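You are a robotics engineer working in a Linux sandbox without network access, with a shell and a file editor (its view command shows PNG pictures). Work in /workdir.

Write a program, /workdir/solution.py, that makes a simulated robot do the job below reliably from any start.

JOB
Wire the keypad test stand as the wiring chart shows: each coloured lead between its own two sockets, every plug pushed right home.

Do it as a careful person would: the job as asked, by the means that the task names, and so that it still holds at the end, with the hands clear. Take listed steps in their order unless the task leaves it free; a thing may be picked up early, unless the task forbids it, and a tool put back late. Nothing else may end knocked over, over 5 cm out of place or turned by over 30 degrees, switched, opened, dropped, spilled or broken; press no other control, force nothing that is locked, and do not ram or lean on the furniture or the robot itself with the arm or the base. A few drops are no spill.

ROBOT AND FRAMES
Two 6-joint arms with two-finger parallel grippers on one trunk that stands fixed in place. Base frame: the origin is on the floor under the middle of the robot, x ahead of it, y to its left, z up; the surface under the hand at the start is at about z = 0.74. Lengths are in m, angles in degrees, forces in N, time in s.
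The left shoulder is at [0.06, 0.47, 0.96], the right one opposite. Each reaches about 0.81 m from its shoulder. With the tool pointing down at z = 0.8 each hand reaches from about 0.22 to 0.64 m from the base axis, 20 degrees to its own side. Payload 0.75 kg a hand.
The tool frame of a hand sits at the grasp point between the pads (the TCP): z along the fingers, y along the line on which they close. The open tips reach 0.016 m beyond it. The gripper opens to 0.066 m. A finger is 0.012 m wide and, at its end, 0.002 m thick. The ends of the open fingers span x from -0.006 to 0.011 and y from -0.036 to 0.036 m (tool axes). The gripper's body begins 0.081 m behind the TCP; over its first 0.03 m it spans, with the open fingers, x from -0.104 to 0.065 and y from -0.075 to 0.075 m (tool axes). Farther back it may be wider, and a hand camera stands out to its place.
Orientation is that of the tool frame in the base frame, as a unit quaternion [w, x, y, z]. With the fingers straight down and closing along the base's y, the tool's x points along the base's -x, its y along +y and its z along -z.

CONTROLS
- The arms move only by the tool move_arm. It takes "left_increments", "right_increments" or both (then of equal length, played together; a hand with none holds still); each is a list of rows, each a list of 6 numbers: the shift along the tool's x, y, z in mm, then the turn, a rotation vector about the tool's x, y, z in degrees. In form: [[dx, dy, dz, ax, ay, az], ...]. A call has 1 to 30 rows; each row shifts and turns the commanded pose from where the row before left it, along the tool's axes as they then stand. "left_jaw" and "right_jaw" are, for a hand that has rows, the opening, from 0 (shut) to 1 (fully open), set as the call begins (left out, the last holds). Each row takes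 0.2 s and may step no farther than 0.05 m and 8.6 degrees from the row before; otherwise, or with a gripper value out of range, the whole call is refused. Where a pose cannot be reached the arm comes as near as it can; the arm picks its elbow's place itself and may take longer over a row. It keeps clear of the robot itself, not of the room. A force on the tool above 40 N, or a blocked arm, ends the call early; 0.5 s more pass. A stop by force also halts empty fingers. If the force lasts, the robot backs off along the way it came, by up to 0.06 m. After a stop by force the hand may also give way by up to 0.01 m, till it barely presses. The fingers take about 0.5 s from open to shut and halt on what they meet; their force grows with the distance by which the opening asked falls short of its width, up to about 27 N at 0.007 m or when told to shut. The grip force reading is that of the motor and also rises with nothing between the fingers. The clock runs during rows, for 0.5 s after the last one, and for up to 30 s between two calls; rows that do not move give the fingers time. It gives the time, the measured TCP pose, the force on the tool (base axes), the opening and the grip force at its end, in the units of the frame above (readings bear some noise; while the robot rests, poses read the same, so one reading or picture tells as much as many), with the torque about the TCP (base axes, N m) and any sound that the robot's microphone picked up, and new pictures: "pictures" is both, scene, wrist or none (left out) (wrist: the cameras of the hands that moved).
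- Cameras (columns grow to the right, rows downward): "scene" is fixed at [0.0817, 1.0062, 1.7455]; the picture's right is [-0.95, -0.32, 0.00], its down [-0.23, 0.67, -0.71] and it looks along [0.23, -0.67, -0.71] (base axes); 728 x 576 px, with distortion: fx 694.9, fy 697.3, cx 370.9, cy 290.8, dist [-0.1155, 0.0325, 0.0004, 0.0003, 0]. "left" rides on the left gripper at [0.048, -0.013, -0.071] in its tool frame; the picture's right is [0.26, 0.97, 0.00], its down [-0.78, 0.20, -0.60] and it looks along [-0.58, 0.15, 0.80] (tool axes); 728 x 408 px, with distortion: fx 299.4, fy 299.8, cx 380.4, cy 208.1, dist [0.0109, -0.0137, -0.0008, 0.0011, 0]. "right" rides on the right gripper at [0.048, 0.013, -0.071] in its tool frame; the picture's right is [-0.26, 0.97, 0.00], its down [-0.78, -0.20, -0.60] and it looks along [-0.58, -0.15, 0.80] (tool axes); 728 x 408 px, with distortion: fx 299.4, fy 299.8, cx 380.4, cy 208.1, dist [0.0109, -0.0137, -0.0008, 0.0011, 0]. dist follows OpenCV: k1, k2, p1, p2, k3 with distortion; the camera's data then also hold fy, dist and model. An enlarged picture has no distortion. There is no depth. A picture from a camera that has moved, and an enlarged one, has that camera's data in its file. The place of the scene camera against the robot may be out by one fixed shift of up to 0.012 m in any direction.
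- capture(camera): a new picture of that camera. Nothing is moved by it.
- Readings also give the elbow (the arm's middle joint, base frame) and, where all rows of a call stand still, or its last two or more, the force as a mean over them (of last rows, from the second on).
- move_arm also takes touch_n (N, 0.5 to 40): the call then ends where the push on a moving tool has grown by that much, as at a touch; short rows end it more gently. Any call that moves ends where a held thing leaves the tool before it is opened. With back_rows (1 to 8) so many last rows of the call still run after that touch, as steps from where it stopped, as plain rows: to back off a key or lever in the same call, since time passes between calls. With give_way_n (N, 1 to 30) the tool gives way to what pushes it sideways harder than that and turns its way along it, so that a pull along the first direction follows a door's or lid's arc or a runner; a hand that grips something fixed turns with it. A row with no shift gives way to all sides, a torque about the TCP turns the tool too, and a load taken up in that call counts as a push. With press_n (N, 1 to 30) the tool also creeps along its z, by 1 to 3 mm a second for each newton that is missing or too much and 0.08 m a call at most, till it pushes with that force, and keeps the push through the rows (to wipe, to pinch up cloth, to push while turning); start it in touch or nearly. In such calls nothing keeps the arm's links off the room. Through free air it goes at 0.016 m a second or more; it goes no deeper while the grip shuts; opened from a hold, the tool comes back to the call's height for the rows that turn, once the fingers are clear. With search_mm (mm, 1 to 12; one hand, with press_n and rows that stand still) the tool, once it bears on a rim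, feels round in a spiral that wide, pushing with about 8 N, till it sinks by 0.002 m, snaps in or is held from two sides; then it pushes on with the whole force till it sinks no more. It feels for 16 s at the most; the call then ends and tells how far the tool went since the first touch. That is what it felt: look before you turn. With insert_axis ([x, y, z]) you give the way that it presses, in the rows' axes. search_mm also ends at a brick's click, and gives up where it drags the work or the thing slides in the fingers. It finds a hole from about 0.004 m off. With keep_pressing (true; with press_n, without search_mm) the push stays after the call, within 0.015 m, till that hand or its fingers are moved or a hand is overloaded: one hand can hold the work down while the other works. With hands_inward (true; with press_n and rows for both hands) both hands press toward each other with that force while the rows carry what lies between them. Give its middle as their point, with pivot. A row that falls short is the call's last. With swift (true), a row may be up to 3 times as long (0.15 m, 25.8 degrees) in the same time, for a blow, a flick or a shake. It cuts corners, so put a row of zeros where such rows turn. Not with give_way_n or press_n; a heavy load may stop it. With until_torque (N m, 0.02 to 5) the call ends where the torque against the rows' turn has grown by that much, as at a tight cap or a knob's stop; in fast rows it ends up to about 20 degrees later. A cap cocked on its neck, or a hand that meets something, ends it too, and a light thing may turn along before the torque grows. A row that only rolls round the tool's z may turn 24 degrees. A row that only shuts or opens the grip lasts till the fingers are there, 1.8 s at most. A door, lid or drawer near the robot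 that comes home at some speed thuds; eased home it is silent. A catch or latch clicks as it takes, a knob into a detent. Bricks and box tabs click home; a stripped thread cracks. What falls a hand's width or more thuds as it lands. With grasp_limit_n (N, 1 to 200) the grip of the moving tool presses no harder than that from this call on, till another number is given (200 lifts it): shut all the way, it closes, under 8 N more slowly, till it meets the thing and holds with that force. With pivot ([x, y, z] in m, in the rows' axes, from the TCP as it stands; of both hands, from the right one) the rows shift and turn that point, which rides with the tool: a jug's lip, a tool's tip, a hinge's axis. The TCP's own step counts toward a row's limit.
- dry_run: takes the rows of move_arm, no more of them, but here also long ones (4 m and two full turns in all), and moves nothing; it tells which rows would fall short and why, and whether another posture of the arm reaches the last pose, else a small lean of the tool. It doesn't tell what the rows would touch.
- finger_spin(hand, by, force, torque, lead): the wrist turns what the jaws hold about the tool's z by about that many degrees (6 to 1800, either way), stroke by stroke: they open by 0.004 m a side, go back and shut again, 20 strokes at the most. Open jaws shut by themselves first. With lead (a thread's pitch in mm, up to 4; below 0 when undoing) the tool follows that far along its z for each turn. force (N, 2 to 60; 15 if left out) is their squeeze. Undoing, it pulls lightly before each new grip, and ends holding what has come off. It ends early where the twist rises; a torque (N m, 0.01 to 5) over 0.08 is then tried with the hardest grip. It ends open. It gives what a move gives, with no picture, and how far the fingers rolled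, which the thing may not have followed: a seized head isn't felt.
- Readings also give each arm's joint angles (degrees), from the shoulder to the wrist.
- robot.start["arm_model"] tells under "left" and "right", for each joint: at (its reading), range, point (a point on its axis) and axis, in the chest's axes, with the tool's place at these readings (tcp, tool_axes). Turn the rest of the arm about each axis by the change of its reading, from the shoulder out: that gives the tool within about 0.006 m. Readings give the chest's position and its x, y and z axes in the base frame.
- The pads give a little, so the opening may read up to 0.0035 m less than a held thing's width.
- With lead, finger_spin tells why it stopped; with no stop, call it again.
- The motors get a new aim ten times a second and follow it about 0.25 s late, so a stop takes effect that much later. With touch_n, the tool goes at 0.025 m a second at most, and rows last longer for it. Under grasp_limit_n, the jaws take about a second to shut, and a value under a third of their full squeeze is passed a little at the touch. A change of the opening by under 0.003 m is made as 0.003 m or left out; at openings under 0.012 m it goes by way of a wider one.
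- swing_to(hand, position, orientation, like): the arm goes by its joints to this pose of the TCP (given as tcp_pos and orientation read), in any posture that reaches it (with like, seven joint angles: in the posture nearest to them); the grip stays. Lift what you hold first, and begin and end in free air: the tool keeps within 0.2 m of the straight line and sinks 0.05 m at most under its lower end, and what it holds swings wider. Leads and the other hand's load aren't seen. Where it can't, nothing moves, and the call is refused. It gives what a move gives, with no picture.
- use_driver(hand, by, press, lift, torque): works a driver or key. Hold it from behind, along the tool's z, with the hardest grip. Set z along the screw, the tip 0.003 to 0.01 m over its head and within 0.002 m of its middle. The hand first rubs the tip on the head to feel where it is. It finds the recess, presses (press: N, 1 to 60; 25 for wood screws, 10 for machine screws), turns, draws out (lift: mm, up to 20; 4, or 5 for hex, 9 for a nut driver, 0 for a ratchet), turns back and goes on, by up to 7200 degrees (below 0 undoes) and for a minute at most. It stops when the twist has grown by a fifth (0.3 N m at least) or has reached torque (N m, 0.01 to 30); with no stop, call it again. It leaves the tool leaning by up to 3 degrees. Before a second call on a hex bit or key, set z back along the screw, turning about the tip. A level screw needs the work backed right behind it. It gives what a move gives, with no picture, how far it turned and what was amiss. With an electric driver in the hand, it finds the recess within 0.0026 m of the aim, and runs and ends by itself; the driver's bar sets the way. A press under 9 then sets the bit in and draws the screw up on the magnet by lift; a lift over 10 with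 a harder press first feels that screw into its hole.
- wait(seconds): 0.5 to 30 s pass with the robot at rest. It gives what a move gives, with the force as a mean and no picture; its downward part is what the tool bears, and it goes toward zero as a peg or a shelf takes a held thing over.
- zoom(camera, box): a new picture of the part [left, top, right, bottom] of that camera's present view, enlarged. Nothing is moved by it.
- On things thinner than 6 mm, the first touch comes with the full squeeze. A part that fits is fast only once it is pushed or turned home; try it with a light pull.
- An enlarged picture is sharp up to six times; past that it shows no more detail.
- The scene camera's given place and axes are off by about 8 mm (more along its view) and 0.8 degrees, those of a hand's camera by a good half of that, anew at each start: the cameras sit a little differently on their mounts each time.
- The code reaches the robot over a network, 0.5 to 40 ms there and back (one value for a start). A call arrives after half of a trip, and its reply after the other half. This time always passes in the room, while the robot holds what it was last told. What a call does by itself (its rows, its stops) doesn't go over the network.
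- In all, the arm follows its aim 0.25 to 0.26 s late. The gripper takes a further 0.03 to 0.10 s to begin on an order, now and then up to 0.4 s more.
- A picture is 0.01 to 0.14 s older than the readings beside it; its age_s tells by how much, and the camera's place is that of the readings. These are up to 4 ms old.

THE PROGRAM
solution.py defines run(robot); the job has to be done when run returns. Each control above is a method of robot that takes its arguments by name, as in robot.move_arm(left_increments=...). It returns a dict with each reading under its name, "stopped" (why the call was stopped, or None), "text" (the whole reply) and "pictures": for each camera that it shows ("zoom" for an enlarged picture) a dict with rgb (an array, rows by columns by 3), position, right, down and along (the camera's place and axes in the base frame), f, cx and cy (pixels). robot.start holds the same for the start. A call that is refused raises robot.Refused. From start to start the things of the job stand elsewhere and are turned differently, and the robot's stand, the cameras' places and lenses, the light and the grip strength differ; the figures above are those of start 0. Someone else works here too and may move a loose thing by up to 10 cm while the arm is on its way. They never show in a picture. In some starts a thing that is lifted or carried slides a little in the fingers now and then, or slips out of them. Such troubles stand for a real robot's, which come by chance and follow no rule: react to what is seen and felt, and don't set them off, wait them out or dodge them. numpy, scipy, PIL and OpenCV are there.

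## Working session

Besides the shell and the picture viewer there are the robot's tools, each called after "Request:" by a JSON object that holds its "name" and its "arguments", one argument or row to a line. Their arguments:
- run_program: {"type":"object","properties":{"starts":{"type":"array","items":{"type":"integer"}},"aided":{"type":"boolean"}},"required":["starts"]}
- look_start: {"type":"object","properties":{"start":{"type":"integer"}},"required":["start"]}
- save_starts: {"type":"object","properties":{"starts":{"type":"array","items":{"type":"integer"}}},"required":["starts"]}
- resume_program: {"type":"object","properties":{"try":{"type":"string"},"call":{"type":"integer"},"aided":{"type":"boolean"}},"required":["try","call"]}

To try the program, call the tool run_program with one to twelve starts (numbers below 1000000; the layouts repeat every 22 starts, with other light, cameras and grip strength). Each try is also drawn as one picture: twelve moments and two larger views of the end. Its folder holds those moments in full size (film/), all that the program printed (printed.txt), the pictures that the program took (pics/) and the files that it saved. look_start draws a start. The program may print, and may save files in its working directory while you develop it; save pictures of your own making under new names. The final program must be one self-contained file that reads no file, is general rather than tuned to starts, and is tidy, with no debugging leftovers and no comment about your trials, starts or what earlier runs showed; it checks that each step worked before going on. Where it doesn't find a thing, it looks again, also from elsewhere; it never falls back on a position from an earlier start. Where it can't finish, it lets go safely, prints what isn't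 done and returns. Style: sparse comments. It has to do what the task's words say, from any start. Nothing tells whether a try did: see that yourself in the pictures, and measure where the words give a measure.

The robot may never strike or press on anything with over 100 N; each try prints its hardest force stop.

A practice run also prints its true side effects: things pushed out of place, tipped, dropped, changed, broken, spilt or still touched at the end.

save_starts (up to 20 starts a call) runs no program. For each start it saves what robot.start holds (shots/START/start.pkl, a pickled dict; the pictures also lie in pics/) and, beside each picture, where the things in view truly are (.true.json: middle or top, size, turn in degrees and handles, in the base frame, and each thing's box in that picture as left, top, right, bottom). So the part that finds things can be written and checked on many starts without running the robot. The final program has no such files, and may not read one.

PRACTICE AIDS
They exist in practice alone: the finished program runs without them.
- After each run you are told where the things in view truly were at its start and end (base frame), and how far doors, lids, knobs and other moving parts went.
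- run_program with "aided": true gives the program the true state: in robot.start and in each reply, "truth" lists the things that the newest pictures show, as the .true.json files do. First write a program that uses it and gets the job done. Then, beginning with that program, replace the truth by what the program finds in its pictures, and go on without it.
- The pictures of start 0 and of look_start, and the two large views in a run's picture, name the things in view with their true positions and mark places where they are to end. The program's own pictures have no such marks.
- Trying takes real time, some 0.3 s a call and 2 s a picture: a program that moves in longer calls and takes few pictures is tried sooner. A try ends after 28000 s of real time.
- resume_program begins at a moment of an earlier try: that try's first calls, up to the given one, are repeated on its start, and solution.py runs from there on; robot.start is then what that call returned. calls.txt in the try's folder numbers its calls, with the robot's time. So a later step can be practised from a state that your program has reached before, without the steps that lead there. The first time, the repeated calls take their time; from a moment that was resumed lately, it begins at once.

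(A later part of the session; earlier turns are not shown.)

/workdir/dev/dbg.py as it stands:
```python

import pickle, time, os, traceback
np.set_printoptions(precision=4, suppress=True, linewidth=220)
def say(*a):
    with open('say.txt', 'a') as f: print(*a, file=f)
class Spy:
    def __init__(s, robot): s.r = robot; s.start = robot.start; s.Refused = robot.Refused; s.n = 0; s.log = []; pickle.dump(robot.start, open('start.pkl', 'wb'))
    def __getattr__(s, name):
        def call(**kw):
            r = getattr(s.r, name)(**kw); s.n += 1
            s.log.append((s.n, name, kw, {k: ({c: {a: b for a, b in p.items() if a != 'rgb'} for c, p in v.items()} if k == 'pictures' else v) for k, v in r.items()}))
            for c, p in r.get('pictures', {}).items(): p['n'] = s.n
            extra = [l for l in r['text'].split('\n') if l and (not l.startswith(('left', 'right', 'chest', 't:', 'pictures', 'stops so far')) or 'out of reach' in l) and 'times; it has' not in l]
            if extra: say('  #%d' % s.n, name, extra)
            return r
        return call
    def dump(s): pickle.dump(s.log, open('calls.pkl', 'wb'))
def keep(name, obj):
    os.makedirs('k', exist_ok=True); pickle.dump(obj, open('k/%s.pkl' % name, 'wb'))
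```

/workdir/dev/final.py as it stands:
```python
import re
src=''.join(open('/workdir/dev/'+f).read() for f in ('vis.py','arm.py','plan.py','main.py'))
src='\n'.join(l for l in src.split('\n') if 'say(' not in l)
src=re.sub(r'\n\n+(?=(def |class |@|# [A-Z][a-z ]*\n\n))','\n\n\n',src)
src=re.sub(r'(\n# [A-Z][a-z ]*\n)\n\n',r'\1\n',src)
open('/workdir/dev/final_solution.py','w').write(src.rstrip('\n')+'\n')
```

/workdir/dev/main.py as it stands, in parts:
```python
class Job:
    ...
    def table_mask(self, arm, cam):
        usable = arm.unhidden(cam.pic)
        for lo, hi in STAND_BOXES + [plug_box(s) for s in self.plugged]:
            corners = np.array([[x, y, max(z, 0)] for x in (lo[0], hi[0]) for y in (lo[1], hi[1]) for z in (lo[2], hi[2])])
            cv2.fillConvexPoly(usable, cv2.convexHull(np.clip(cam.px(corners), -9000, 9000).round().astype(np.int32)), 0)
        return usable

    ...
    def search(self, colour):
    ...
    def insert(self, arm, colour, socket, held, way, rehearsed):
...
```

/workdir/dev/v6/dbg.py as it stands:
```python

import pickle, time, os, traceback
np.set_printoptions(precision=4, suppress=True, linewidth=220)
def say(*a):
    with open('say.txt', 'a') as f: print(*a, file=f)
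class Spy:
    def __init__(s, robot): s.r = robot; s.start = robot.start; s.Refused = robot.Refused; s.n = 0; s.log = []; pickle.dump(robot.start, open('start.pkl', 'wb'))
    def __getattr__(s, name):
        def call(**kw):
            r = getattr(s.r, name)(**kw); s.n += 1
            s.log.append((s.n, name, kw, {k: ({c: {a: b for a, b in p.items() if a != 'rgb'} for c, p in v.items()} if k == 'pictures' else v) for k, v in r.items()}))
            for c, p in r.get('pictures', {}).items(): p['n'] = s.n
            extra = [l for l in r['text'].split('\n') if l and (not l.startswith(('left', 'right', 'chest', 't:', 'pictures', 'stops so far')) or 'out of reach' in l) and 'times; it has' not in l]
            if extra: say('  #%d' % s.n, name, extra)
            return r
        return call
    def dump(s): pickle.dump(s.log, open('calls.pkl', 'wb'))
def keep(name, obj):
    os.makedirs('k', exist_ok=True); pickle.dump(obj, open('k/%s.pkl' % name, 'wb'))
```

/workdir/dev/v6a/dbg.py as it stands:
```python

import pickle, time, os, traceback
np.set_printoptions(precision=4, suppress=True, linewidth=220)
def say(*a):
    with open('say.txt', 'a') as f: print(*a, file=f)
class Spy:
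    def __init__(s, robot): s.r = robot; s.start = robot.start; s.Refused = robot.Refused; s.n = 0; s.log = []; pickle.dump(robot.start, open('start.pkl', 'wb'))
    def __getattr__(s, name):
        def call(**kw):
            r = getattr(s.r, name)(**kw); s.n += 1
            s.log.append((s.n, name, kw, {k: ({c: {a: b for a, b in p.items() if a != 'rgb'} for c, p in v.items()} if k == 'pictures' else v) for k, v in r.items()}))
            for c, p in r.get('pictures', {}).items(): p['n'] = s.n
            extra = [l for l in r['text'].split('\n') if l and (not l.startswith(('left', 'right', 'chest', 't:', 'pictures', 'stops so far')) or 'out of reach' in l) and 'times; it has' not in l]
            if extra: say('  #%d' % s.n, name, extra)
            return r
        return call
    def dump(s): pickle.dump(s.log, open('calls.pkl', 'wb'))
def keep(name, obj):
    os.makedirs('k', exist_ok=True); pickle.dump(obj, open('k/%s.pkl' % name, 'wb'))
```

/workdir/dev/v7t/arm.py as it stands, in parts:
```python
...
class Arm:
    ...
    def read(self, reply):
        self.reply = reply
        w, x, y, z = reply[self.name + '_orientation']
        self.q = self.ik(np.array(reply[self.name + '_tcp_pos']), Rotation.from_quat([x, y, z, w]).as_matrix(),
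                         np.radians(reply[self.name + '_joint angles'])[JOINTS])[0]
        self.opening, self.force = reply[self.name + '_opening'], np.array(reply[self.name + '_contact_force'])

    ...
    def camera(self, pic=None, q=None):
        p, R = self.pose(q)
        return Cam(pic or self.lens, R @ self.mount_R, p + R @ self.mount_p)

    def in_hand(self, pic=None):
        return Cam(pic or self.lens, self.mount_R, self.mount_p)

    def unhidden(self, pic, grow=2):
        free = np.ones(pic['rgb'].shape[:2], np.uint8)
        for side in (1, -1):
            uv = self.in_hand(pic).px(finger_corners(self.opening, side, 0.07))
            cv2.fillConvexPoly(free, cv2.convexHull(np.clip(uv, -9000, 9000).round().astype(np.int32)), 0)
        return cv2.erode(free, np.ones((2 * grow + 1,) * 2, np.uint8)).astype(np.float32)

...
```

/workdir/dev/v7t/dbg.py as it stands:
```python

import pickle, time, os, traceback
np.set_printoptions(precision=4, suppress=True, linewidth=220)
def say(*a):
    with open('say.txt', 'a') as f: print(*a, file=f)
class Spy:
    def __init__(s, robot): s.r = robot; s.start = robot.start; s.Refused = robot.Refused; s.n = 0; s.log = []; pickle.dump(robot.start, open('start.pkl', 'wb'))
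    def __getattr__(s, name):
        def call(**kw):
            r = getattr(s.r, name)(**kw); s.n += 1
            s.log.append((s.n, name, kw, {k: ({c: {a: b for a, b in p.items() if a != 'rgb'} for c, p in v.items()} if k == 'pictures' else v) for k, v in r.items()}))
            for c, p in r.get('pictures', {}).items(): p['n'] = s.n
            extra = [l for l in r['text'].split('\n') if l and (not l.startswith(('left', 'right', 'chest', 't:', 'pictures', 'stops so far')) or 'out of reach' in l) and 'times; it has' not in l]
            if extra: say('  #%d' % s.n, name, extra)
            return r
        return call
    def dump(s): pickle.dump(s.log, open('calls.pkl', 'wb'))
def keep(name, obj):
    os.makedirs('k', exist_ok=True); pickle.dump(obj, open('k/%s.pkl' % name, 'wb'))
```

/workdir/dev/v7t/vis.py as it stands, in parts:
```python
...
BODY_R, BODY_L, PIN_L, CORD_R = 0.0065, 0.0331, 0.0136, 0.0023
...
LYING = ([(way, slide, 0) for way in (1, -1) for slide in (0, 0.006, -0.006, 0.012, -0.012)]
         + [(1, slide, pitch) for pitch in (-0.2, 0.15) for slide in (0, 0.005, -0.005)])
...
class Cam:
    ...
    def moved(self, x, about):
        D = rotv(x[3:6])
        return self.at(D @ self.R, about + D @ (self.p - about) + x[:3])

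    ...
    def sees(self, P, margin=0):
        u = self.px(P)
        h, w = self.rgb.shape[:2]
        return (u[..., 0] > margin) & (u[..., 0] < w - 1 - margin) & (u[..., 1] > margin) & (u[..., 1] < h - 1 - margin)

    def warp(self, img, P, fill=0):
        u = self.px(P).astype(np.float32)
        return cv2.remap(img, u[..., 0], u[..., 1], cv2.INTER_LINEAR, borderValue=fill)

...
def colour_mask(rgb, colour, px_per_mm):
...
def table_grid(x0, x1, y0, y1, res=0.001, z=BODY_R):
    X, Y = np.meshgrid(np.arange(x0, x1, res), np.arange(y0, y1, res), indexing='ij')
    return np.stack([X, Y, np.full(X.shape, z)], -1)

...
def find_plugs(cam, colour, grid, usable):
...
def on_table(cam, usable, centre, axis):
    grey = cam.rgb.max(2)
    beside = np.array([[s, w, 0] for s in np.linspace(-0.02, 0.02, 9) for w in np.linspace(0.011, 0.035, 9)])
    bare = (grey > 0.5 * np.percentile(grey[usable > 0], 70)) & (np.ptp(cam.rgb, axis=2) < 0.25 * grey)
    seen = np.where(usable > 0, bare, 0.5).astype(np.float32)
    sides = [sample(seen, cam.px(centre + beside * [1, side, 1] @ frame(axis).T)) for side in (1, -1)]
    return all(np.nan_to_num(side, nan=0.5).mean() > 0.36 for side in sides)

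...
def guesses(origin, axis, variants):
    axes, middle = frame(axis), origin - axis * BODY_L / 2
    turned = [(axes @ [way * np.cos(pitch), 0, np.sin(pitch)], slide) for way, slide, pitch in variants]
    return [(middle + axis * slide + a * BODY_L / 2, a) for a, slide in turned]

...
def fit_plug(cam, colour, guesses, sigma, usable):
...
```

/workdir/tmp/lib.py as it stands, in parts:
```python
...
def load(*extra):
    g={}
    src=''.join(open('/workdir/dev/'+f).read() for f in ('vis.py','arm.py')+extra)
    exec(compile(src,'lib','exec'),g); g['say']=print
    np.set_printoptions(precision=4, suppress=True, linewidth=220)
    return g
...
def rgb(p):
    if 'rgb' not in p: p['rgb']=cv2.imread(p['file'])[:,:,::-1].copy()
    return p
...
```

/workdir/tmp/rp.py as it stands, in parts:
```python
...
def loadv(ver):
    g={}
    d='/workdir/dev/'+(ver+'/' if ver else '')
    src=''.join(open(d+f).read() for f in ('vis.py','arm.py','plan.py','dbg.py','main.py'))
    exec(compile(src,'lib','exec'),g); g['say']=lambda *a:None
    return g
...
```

```bash
cd /workdir && python - <<'E'
import glob,re
for f in sorted(glob.glob('/workdir/runs/02[0-2]_*/say.txt')+glob.glob('/workdir/runs/01[5-8]_*/say.txt')):
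    L=open(f).read().split('\n'); head=''
    for i,l in enumerate(L):
        if l.startswith('====='): head=l[6:].split('call')[0]
        if l.startswith('   TOW') and 'array' in l:
            nums=re.findall(r'-?\d+\.?\d*(?:e-?\d+)?',l.replace('float64',''))
            o=[float(x) for x in nums[:2]]; m=re.search(r"'(\w+)', array\(\[([^\]]*)\]\), (-?\d+), (\d+)",l)
            p=[float(x) for x in m.group(2).split(',')]
            k=next((j for j in range(i,min(i+9,len(L))) if L[j].startswith('   closed')),None)
            if k is None: continue
            mv=next(x for x in L[i:k][::-1] if ' move ' in x)
            print(f.split('/')[-2][:3],f.split('/')[-2][9:],head.ljust(15),m.group(1)[0],'hd',m.group(3).rjust(4),'tilt',m.group(4),'back %3d'%(1000*((o[0]-p[0])**2+(o[1]-p[1])**2)**.5),re.search(r'q \[[^\]]*\]',mv).group(0),'|',L[k-1].split('mm')[1].split('open')[0],L[k][9:22])
E
```

```text
017 24 blue [6, 9]     r hd   -7 tilt 20 back 113 q [ 39.  29. 104. -29.  34.  63.] |  [-1.7  0.3  1.7] F [-6.9 -2.6  8.3]   0.0021 33.2 
017 28 blue [6, 9]     r hd  -30 tilt 20 back  53 q [ 44.  34.  95. -28.  49.  89.] |  [-2.5  2.5  2.9] F [-10.4  -4.9  13.9]   0.003 32.9 [
017 30 green [2]       l hd   21 tilt 20 back 129 q [ 68.  22. 114. -27.  46. 113.] |  [-0.2 -1.   1. ] F [ 1.3 -1.3  1.5]   0.0017 33.1 
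017 30 blue [6, 9]     r hd   20 tilt 8 back  53 q [ 23.  26. 105.   1.  42.   4.] |  [ 1.1  1.2 -0. ] F [-2.6 -1.   1.7]   0.0023 32.9 
017 30 blue [6]        r hd  -17 tilt 8 back  83 q [ 26.  20. 116.  -7.  40.  49.] |  [-0.3  0.1 -0.2] F [-3.7 -0.3  0.6]   0.0023 32.5 
017 32 green [2]       r hd  -50 tilt 8 back 142 q [ 63.  46.  68.  -9.  71. 119.] |  [0.1 1.6 2.1] F [0.  0.9 4.9]   0.0029 33.2 
017 32 green [2]       r hd  -39 tilt 8 back  92 q [ 60.  50.  60.  -9.  73. 106.] |  [ 1.7 -0.   2.4] F [ 0.6 -1.8  5.1]   0.0026 32.9 
017 34 black [1, 5]    l hd  -15 tilt 8 back 152 q [ 24.  22. 113.  -3.  38.  16.] |  [ 0.8 -0.2  0.4] F [-1.7  0.9  1.7]   0.0029 33.5 
017 39 black [1, 5]    l hd   25 tilt 8 back  52 q [ 18.  21. 114.  -7.  40.  49.] |  [-0.6  1.4 -1.1] F [-0.1 -0.8  1.7]   0.0018 33.4 
018 40 black [1, 5]    l hd  -17 tilt 8 back  63 q [ 54.  21. 115.  -7.  38.  42.] |  [ 0.6 -1.3 -0.4] F [-2.   1.9  0.2]   0.002 33.1 [
018 40 black [1, 5]    l hd  -39 tilt 8 back  53 q [ 37.  12. 130.   2.  30.  -3.] |  [ 1.  -1.4  0.5] F [-1.7  1.   1.9]   0.0023 33.4 
018 40 red [0, 3]      l hd  -16 tilt 20 back  93 q [ 60.  27. 106. -25.  35.  64.] |  [-0.1  0.1 -0.5] F [-1.5  2.4  1.3]   0.002 32.9 [
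018 40 red [0, 3]      l hd  -15 tilt 8 back  53 q [ 46.  27. 103.  -6.  44.  36.] |  [-0.2 -1.3 -0.7] F [-2.5  2.1  1.5]   0.0014 32.5 
018 40 red [0, 3]      l hd   22 tilt 20 back  73 q [ 70.  36.  89. -24.  59. 106.] |  [-0.4  0.1  1. ] F [ 0.1 -0.1  0.9]   0.0029 32.5 
018 40 green [2, 4]    l hd  -35 tilt 20 back  53 q [ 59.  26. 107. -16.  34.  37.] |  [-2.2 -0.6 -0.3] F [-1.   2.6  2. ]   0.0026 32.9 
018 40 green [2, 4]    l hd   30 tilt 20 back  53 q [ 71.  34.  92. -23.  61. 115.] |  [-0.2  1.3 -0.8] F [-0.7 -1.   3.6]   0.002 32.9 [
018 40 green [2, 4]    l hd   31 tilt 8 back  53 q [ 67.  53.  53.  -8.  75. 101.] |  [ 0.1 -1.4  0.7] F [ 0.1 -1.1  0.7]   0.0049 32.4 
018 41 black [1, 5]    l hd   15 tilt 8 back  52 q [ 18.  19. 118. -10.  34.  32.] |  [ 1.2 -0.3 -0.1] F [-1.6 -0.3  1.4]   0.0025 32.6 
018 42 blue [6, 9]     r hd   -5 tilt 8 back 102 q [ 61.  16. 122. -11.  35.  72.] |  [1.6 1.2 2.2] F [-4.3 -3.8  6.6]   0.0022 32.8 
018 44 black [1, 5]    l hd   15 tilt 8 back  73 q [ 13.  27. 104.  -8.  42.  34.] |  [ 2.  -0.4  3.3] F [-8.7 -0.7  6. ]   0.0021 33.3 
018 44 blue [6, 9]     r hd  -25 tilt 20 back  52 q [ 44.  34.  93. -21.  49.  82.] |  [-0.3  1.8  0. ] F [-2.6 -3.   1.5]   0.0027 32.5 
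018 51 black [1, 5]    l hd   10 tilt 8 back  63 q [ 14.  23. 110.  -1.  39.  26.] |  [ 0.5  0.7 -0.1] F [-2.2 -0.4  1. ]   0.0027 33.3 
018 57 red [0]         l hd   36 tilt 8 back  82 q [ 40.   5. 140. -15.  35.  86.] |  [-1.  -0.5  0.4] F [ 1.1 -1.   0.8]   0.0 25.6 [-1
018 57 red [0]         l hd   34 tilt 8 back  73 q [ 38.   5. 139. -14.  36.  82.] |  [-1.  -0.9  0.8] F [ 0.7 -0.9  1.8]   0.0 26.0 [-1
018 57 red [0]         l hd   38 tilt 8 back  73 q [ 38.   5. 139. -14.  40.  85.] |  [-1.2 -0.2  0.2] F [-1.9  0.4  0.5]   0.0027 32.9 
020 40 red [0, 3]      l hd  -20 tilt 8 back  73 q [ 42.  28. 102.  -4.  44.  26.] |  [ 0.6 -0.9  0.1] F [-1.   1.9  1.4]   0.0029 33.1 
020 40 green [2, 4]    l hd  -29 tilt 20 back  73 q [ 58.  35.  91. -16.  38.  42.] |  [-0.3 -0.5  1. ] F [-1.3  3.3  0.4]   0.0026 33.0 
020 46 blue [6, 9]     r hd   -7 tilt 20 back 112 q [ 37.  28. 104. -27.  34.  60.] |  [ 0.  -0.2 -0. ] F [-2.7 -2.5  1.1]   0.0021 33.3 
020 47 red [0]         l hd   30 tilt 8 back  53 q [ 19.  23. 111.  -6.  42.  59.] |  [-0.7  0.8 -0.1] F [-3.8  0.1  2.6]   0.002 33.4 [
020 50 blue [6, 9]     r hd  -34 tilt 20 back  53 q [ 43.  35.  92. -27.  51.  92.] |  [2.6 1.4 1.4] F [0.5 0.9 6. ]   0.0026 32.7 
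020 52 green [2]       l hd   14 tilt 8 back 119 q [ 60.  22. 112. -10.  44.  85.] |  [ 0.5 -1.8 -0.1] F [-0.7 -1.5  5.4]   0.0021 30.8 
020 52 blue [6, 9]     r hd   20 tilt 8 back  53 q [ 23.  27. 104.   2.  43.   3.] |  [0.1 0.7 1.4] F [-3.8 -0.4  1.7]   0.0026 31.4 
020 52 blue [6, 9]     r hd   -2 tilt 8 back 171 q [ 17.   6. 139.  -2.  28.  22.] |  [0.7 0.8 0.4] F [-1.5 -0.8  1.2]   0.0029 31.0 
020 54 green [2]       r hd  -45 tilt 8 back 142 q [ 60.  46.  67.  -7.  72. 111.] |  [-0.3 -0.  -0.1] F [1.2 0.3 1. ]   0.0025 32.7 
020 54 green [2]       r hd  -33 tilt 8 back  92 q [58. 49. 60. -7. 74. 97.] |  [0.9 1.3 0.9] F [-3.8 -3.9  1.1]   0.0 26.6 [1.
020 54 green [2]       l hd  -47 tilt 8 back 142 q [62. 43. 74. -5. 57. 16.] |  [ 1.3 -0.1  1. ] F [-2.5  3.1  0.3]   0.002 33.0 [
020 55 green [2]       l hd   16 tilt 8 back  72 q [54. 30. 97. -9. 50. 79.] |  [ 1.3 -2.1  1.6] F [-1.7  1.2  1.9]   0.0027 32.8 
020 56 red [0, 3]      l hd  -14 tilt 8 back  53 q [ 38.  15. 125.  -8.  33.  35.] |  [-0.5 -1.7  0. ] F [-0.7  1.   1.7]   0.0018 32.9 
020 56 red [0, 3]      l hd   15 tilt 8 back  53 q [ 45.  13. 128. -14.  35.  76.] |  [ 2.1 -0.7 -0.4] F [-1.2  0.1  1.6]   0.002 33.0 [
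020 56 red [0, 3]      l hd   46 tilt 8 back  52 q [ 54.  16. 123. -14.  42. 115.] |  [0.7 0.3 0.6] F [ 0.3 -0.9  1. ]   0.002 32.6 [
020 56 green [2, 4]    l hd  -15 tilt 20 back  52 q [ 59.  32.  97. -24.  39.  66.] |  [-1.3 -0.1  0.1] F [-3.   2.8  2.4]   0.0022 32.7 
020 56 green [2, 4]    l hd   -5 tilt 8 back  53 q [ 59.  32.  93. -11.  50.  66.] |  [-0.1  0.   0.4] F [ 0.1 -1.1  1.7]   0.0022 32.5 
020 56 green [2, 4]    l hd   15 tilt 8 back  52 q [ 65.  33.  92. -12.  55.  92.] |  [ 0.6 -0.8  0.7] F [-1.7  2.1  1.9]   0.002 32.9 [
020 56 black [1, 5]    l hd   -6 tilt 8 back  53 q [ 22.  27. 103.  -5.  42.  25.] |  [ 1.   0.3 -0.5] F [-1.1  0.8  1.3]   0.004 33.2 [
020 56 black [1, 5]    l hd   25 tilt 20 back  52 q [ 49.  22. 115. -31.  42. 103.] |  [-0.  -0.5  0.1] F [-2.2  1.2  2.7]   0.002 33.0 [
020 57 red [0]         l hd   32 tilt 8 back  82 q [ 40.   4. 141. -15.  34.  82.] |  [ 2.2 -0.5  0.1] F [-2.4  1.1  1.3]   0.0 25.4 [ 2
020 57 black [1, 5]    l hd   30 tilt 8 back  53 q [ 17.  13. 128. -10.  35.  53.] |  [ 0.3 -1.9  0.6] F [-2.8  0.6  1.8]   0.0027 32.7 
020 62 red [0]         l hd   -3 tilt 8 back  82 q [ 47.  29. 102. -10.  45.  51.] |  [-0.4 -0.2  2.6] F [-9.1  5.3 11. ]   0.0029 33.0 
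020 62 green [2, 4]    l hd  -25 tilt 8 back 103 q [60. 39. 83. -9. 53. 41.] |  [ 0.5 -0.   2.1] F [-4.6  6.3  5.4]   0.0027 32.8 
021 56 red [0, 3]      l hd  -10 tilt 8 back  53 q [ 39.  15. 124.  -9.  34.  40.] |  [ 0.5  0.  -0.5] F [-1.8  1.7  0.8]   0.0022 32.9 
021 56 red [0, 3]      l hd   16 tilt 8 back  52 q [ 46.  12. 128. -14.  35.  77.] |  [ 0.8  0.6 -0.6] F [-0.9 -1.5  4.2]   0.0018 32.4 
021 56 red [0, 3]      l hd   30 tilt 20 back  53 q [ 60.  30. 100. -27.  52. 112.] |  [-0.7  0.   0.7] F [-1.2 -1.2  3.4]   0.0025 33.4 
021 56 green [2, 4]    l hd  -19 tilt 20 back  52 q [ 59.  32.  97. -23.  37.  60.] |  [-0.8 -0.7  0.1] F [-3.6  4.1  4.7]   0.0022 32.8 
021 56 green [2, 4]    l hd  -10 tilt 8 back  53 q [ 59.  33.  92. -10.  50.  59.] |  [ 0.6 -0.7  0.1] F [ 0.  -0.5  2.9]   0.0025 33.6 
021 56 green [2, 4]    l hd    0 tilt 8 back  52 q [ 64.  29.  98. -12.  50.  75.] |  [-0.   0.1  0.3] F [ 0.4 -0.7  5. ]   0.0018 33.0 
021 59 black [1, 5]    l hd   15 tilt 20 back  52 q [  6.  29. 103. -11.  31.  31.] |  [-0.4  0.3  0.6] F [-3.3 -0.6  2. ]   0.0029 28.8 
021 60 black [1, 5]    l hd  -21 tilt 8 back  73 q [  7.  26. 106.   6.  39. -10.] |  [0.6 0.2 2.4] F [-7.6  1.7  9.8]   0.0026 30.8 
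022 56 black [5]       l hd   55 tilt 20 back 140 q [ 46.  36.  90. -24.  60. 119.] |  [ 1.  -1.   0.5] F [-2.5  2.2  1.8]   0.0025 32.7 
022 61 black [1, 5]    l hd   25 tilt 8 back  52 q [ 18.  21. 114.  -8.  40.  48.] |  [0.8 0.2 1.1] F [-2.8  0.7  0.2]   0.0041 32.7 
022 63 black [1, 5]    l hd   15 tilt 8 back  52 q [ 17.  19. 117. -10.  35.  32.] |  [ 2.4 -0.2  1.5] F [-2.5  1.2  1.4]   0.0029 33.0 
```

```bash
cd /workdir && cat > solution.py <<'E'
def run(robot):
    s = robot.start
    hand = 'left' if s['left_tcp_pos'][2] < s['right_tcp_pos'][2] else 'right'
    for dx, dz in ((0, 0), (10, 1), (-20, 0), (-10, 0), (40, 0)):
        if dx:
            robot.move_arm(**{hand + '_increments': [[0] * 6, [0] * 6, [0, 0, -16, 0, 0, 0], [dx, 0, dx * -0.14, 0, 0, 0], [0, 0, 8, 0, 0, 0], [0, 0, 4, 0, 0, 0], [0, 0, 4 + dz, 0, 0, 0]], hand + '_jaw': 0.018 / 0.066})
        r = robot.move_arm(**{hand + '_increments': [[0] * 6], hand + '_jaw': 0})
        print('closed', dx, r[hand + '_opening'], r[hand + '_grasp_force'], r[hand + '_tcp_pos'], r[hand + '_contact_force'])
E
```

```text
(no output)
```

Request:
{"name": "resume_program", "arguments": {
  "try": "020_start57",
  "call": 55
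}}

```text
start 57: the program ran to its end; ended at 96 s after 9 calls; force stops 0; side effects: none; picture: runs/030_start57/film.png
truly, at the start (base frame, m): black test lead middle [0.307, 0.394, 0.743]; black plug middle [0.372, 0.486, 0.746], turned -56.0 degrees; black plug middle [0.422, 0.411, 0.746], turned -56.0 degrees; red test lead middle [0.253, 0.283, 0.743]; red plug middle [0.344, 0.35, 0.746], turned -77.0 degrees; red plug middle [0.365, 0.263, 0.746], turned -77.0 degrees; green test lead middle [0.26, 0.093, 0.743]; green plug middle [0.358, 0.151, 0.746], turned -83.0 degrees; green plug middle [0.37, 0.062, 0.746], turned -83.0 degrees; yellow test lead middle [0.295, -0.034, 0.743]; yellow plug middle [0.397, 0.017, 0.746], turned -87.0 degrees; yellow plug middle [0.402, -0.073, 0.746], turned -87.0 degrees; blue test lead middle [0.295, -0.156, 0.743]; blue plug middle [0.407, -0.132, 0.746], turned -101.0 degrees; blue plug middle [0.39, -0.22, 0.746], turned -101.0 degrees; wiring chart middle [0.743, 0.141, 0.873], turned -82.0 degrees
truly, at the end (base frame, m): black test lead middle [0.307, 0.394, 0.743]; black plug middle [0.372, 0.486, 0.746], turned -56.0 degrees; black plug middle [0.422, 0.411, 0.746], turned -57.0 degrees; red test lead middle [0.305, 0.242, 0.751]; red plug middle [0.344, 0.353, 0.746], turned -51.0 degrees; red plug middle [0.44, 0.219, 0.776], turned -90.0 degrees; green test lead middle [0.26, 0.093, 0.743]; green plug middle [0.358, 0.151, 0.746], turned -83.0 degrees; green plug middle [0.37, 0.062, 0.746], turned -83.0 degrees; yellow test lead middle [0.295, -0.034, 0.743]; yellow plug middle [0.397, 0.017, 0.746], turned -87.0 degrees; yellow plug middle [0.402, -0.073, 0.746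], turned -87.0 degrees; blue test lead middle [0.295, -0.156, 0.743]; blue plug middle [0.407, -0.132, 0.746], turned -101.0 degrees; blue plug middle [0.39, -0.22, 0.746], turned -101.0 degrees; red test weight middle [0.28, 0.625, 0.748], turned -90.0 degrees
closed 0 0.0 25.7 [0.2893, 0.3237, 0.7605] [-2.0, 1.7, 5.3]
closed 10 0.0 25.8 [0.2865, 0.3163, 0.7612] [1.2, -0.9, 2.3]
closed -20 0.0 25.4 [0.299, 0.3272, 0.7607] [-2.0, 0.8, 2.5]
closed -10 0.0 25.8 [0.308, 0.3328, 0.761] [-3.1, -0.6, 4.3]
closed 40 0.0 26.1 [0.2783, 0.3113, 0.7612] [0.2, -0.1, 0.8]
```

Request:
{"name": "resume_program", "arguments": {
  "try": "020_start54",
  "call": 231
}}

```text
start 54: the program ran to its end; ended at 310 s after 9 calls; force stops 0; side effects: none; picture: runs/031_start54/film.png
truly, at the start (base frame, m): black test lead middle [0.253, 0.344, 0.743]; black plug middle [0.365, 0.36, 0.746], turned -105.0 degrees; black plug middle [0.342, 0.274, 0.746], turned -105.0 degrees; red test lead middle [0.345, 0.193, 0.743]; red plug middle [0.453, 0.226, 0.746], turned -96.0 degrees; red plug middle [0.444, 0.137, 0.746], turned -96.0 degrees; green test lead middle [0.341, -0.069, 0.743]; green plug middle [0.44, -0.013, 0.746], turned -84.0 degrees; green plug middle [0.449, -0.102, 0.746], turned -84.0 degrees; yellow test lead middle [0.251, -0.094, 0.743]; yellow plug middle [0.357, -0.061, 0.747], turned -91.0 degrees; yellow plug middle [0.356, -0.13, 0.746], turned -89.0 degrees; blue test lead middle [0.308, -0.228, 0.743]; blue plug middle [0.423, -0.222, 0.746], turned -107.0 degrees; blue plug middle [0.39, -0.305, 0.746], turned -111.0 degrees; red test weight middle [0.33, 0.525, 0.748], turned -90.0 degrees
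truly, at the end (base frame, m): black test lead middle [0.41, 0.133, 0.769]; black plug middle [0.49, 0.035, 0.776], turned -91.0 degrees; black plug middle [0.49, 0.225, 0.776], turned -89.0 degrees; red test lead middle [0.391, 0.192, 0.757]; red plug middle [0.49, 0.267, 0.776], turned -90.0 degrees; red plug middle [0.49, 0.119, 0.776], turned -90.0 degrees; green test lead middle [0.363, 0.035, 0.754]; green plug middle [0.49, 0.077, 0.776], turned -90.0 degrees; green plug middle [0.422, -0.074, 0.746], turned -120.0 degrees; yellow test lead middle [0.387, -0.084, 0.759]; yellow plug middle [0.49, -0.049, 0.776], turned -90.0 degrees; yellow plug middle [0.49, -0.113, 0.776], turned -90.0 degrees; blue test lead middle [0.308, -0.228, 0.743]; red test weight middle [0.33, 0.525, 0.748], turned -90.0 degrees; yellow test weight middle [0.33, 0.595, 0.754], turned -90.0 degrees; blue test weight middle [0.41, 0.56, 0.75], turned -90.0 degrees
closed 0 0.0 26.0 [0.3728, -0.0248, 0.7607] [-1.8, -2.3, 3.0]
closed 10 0.0 25.9 [0.3694, -0.0198, 0.7618] [-1.5, -1.3, 1.1]
closed -20 0.0 25.4 [0.3825, -0.0301, 0.7612] [0.2, -0.3, 1.1]
closed -10 0.0 25.3 [0.3898, -0.0363, 0.7603] [-0.1, -0.1, 1.1]
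closed 40 0.0 25.7 [0.3575, -0.0124, 0.7595] [-2.5, -4.1, 0.4]
```

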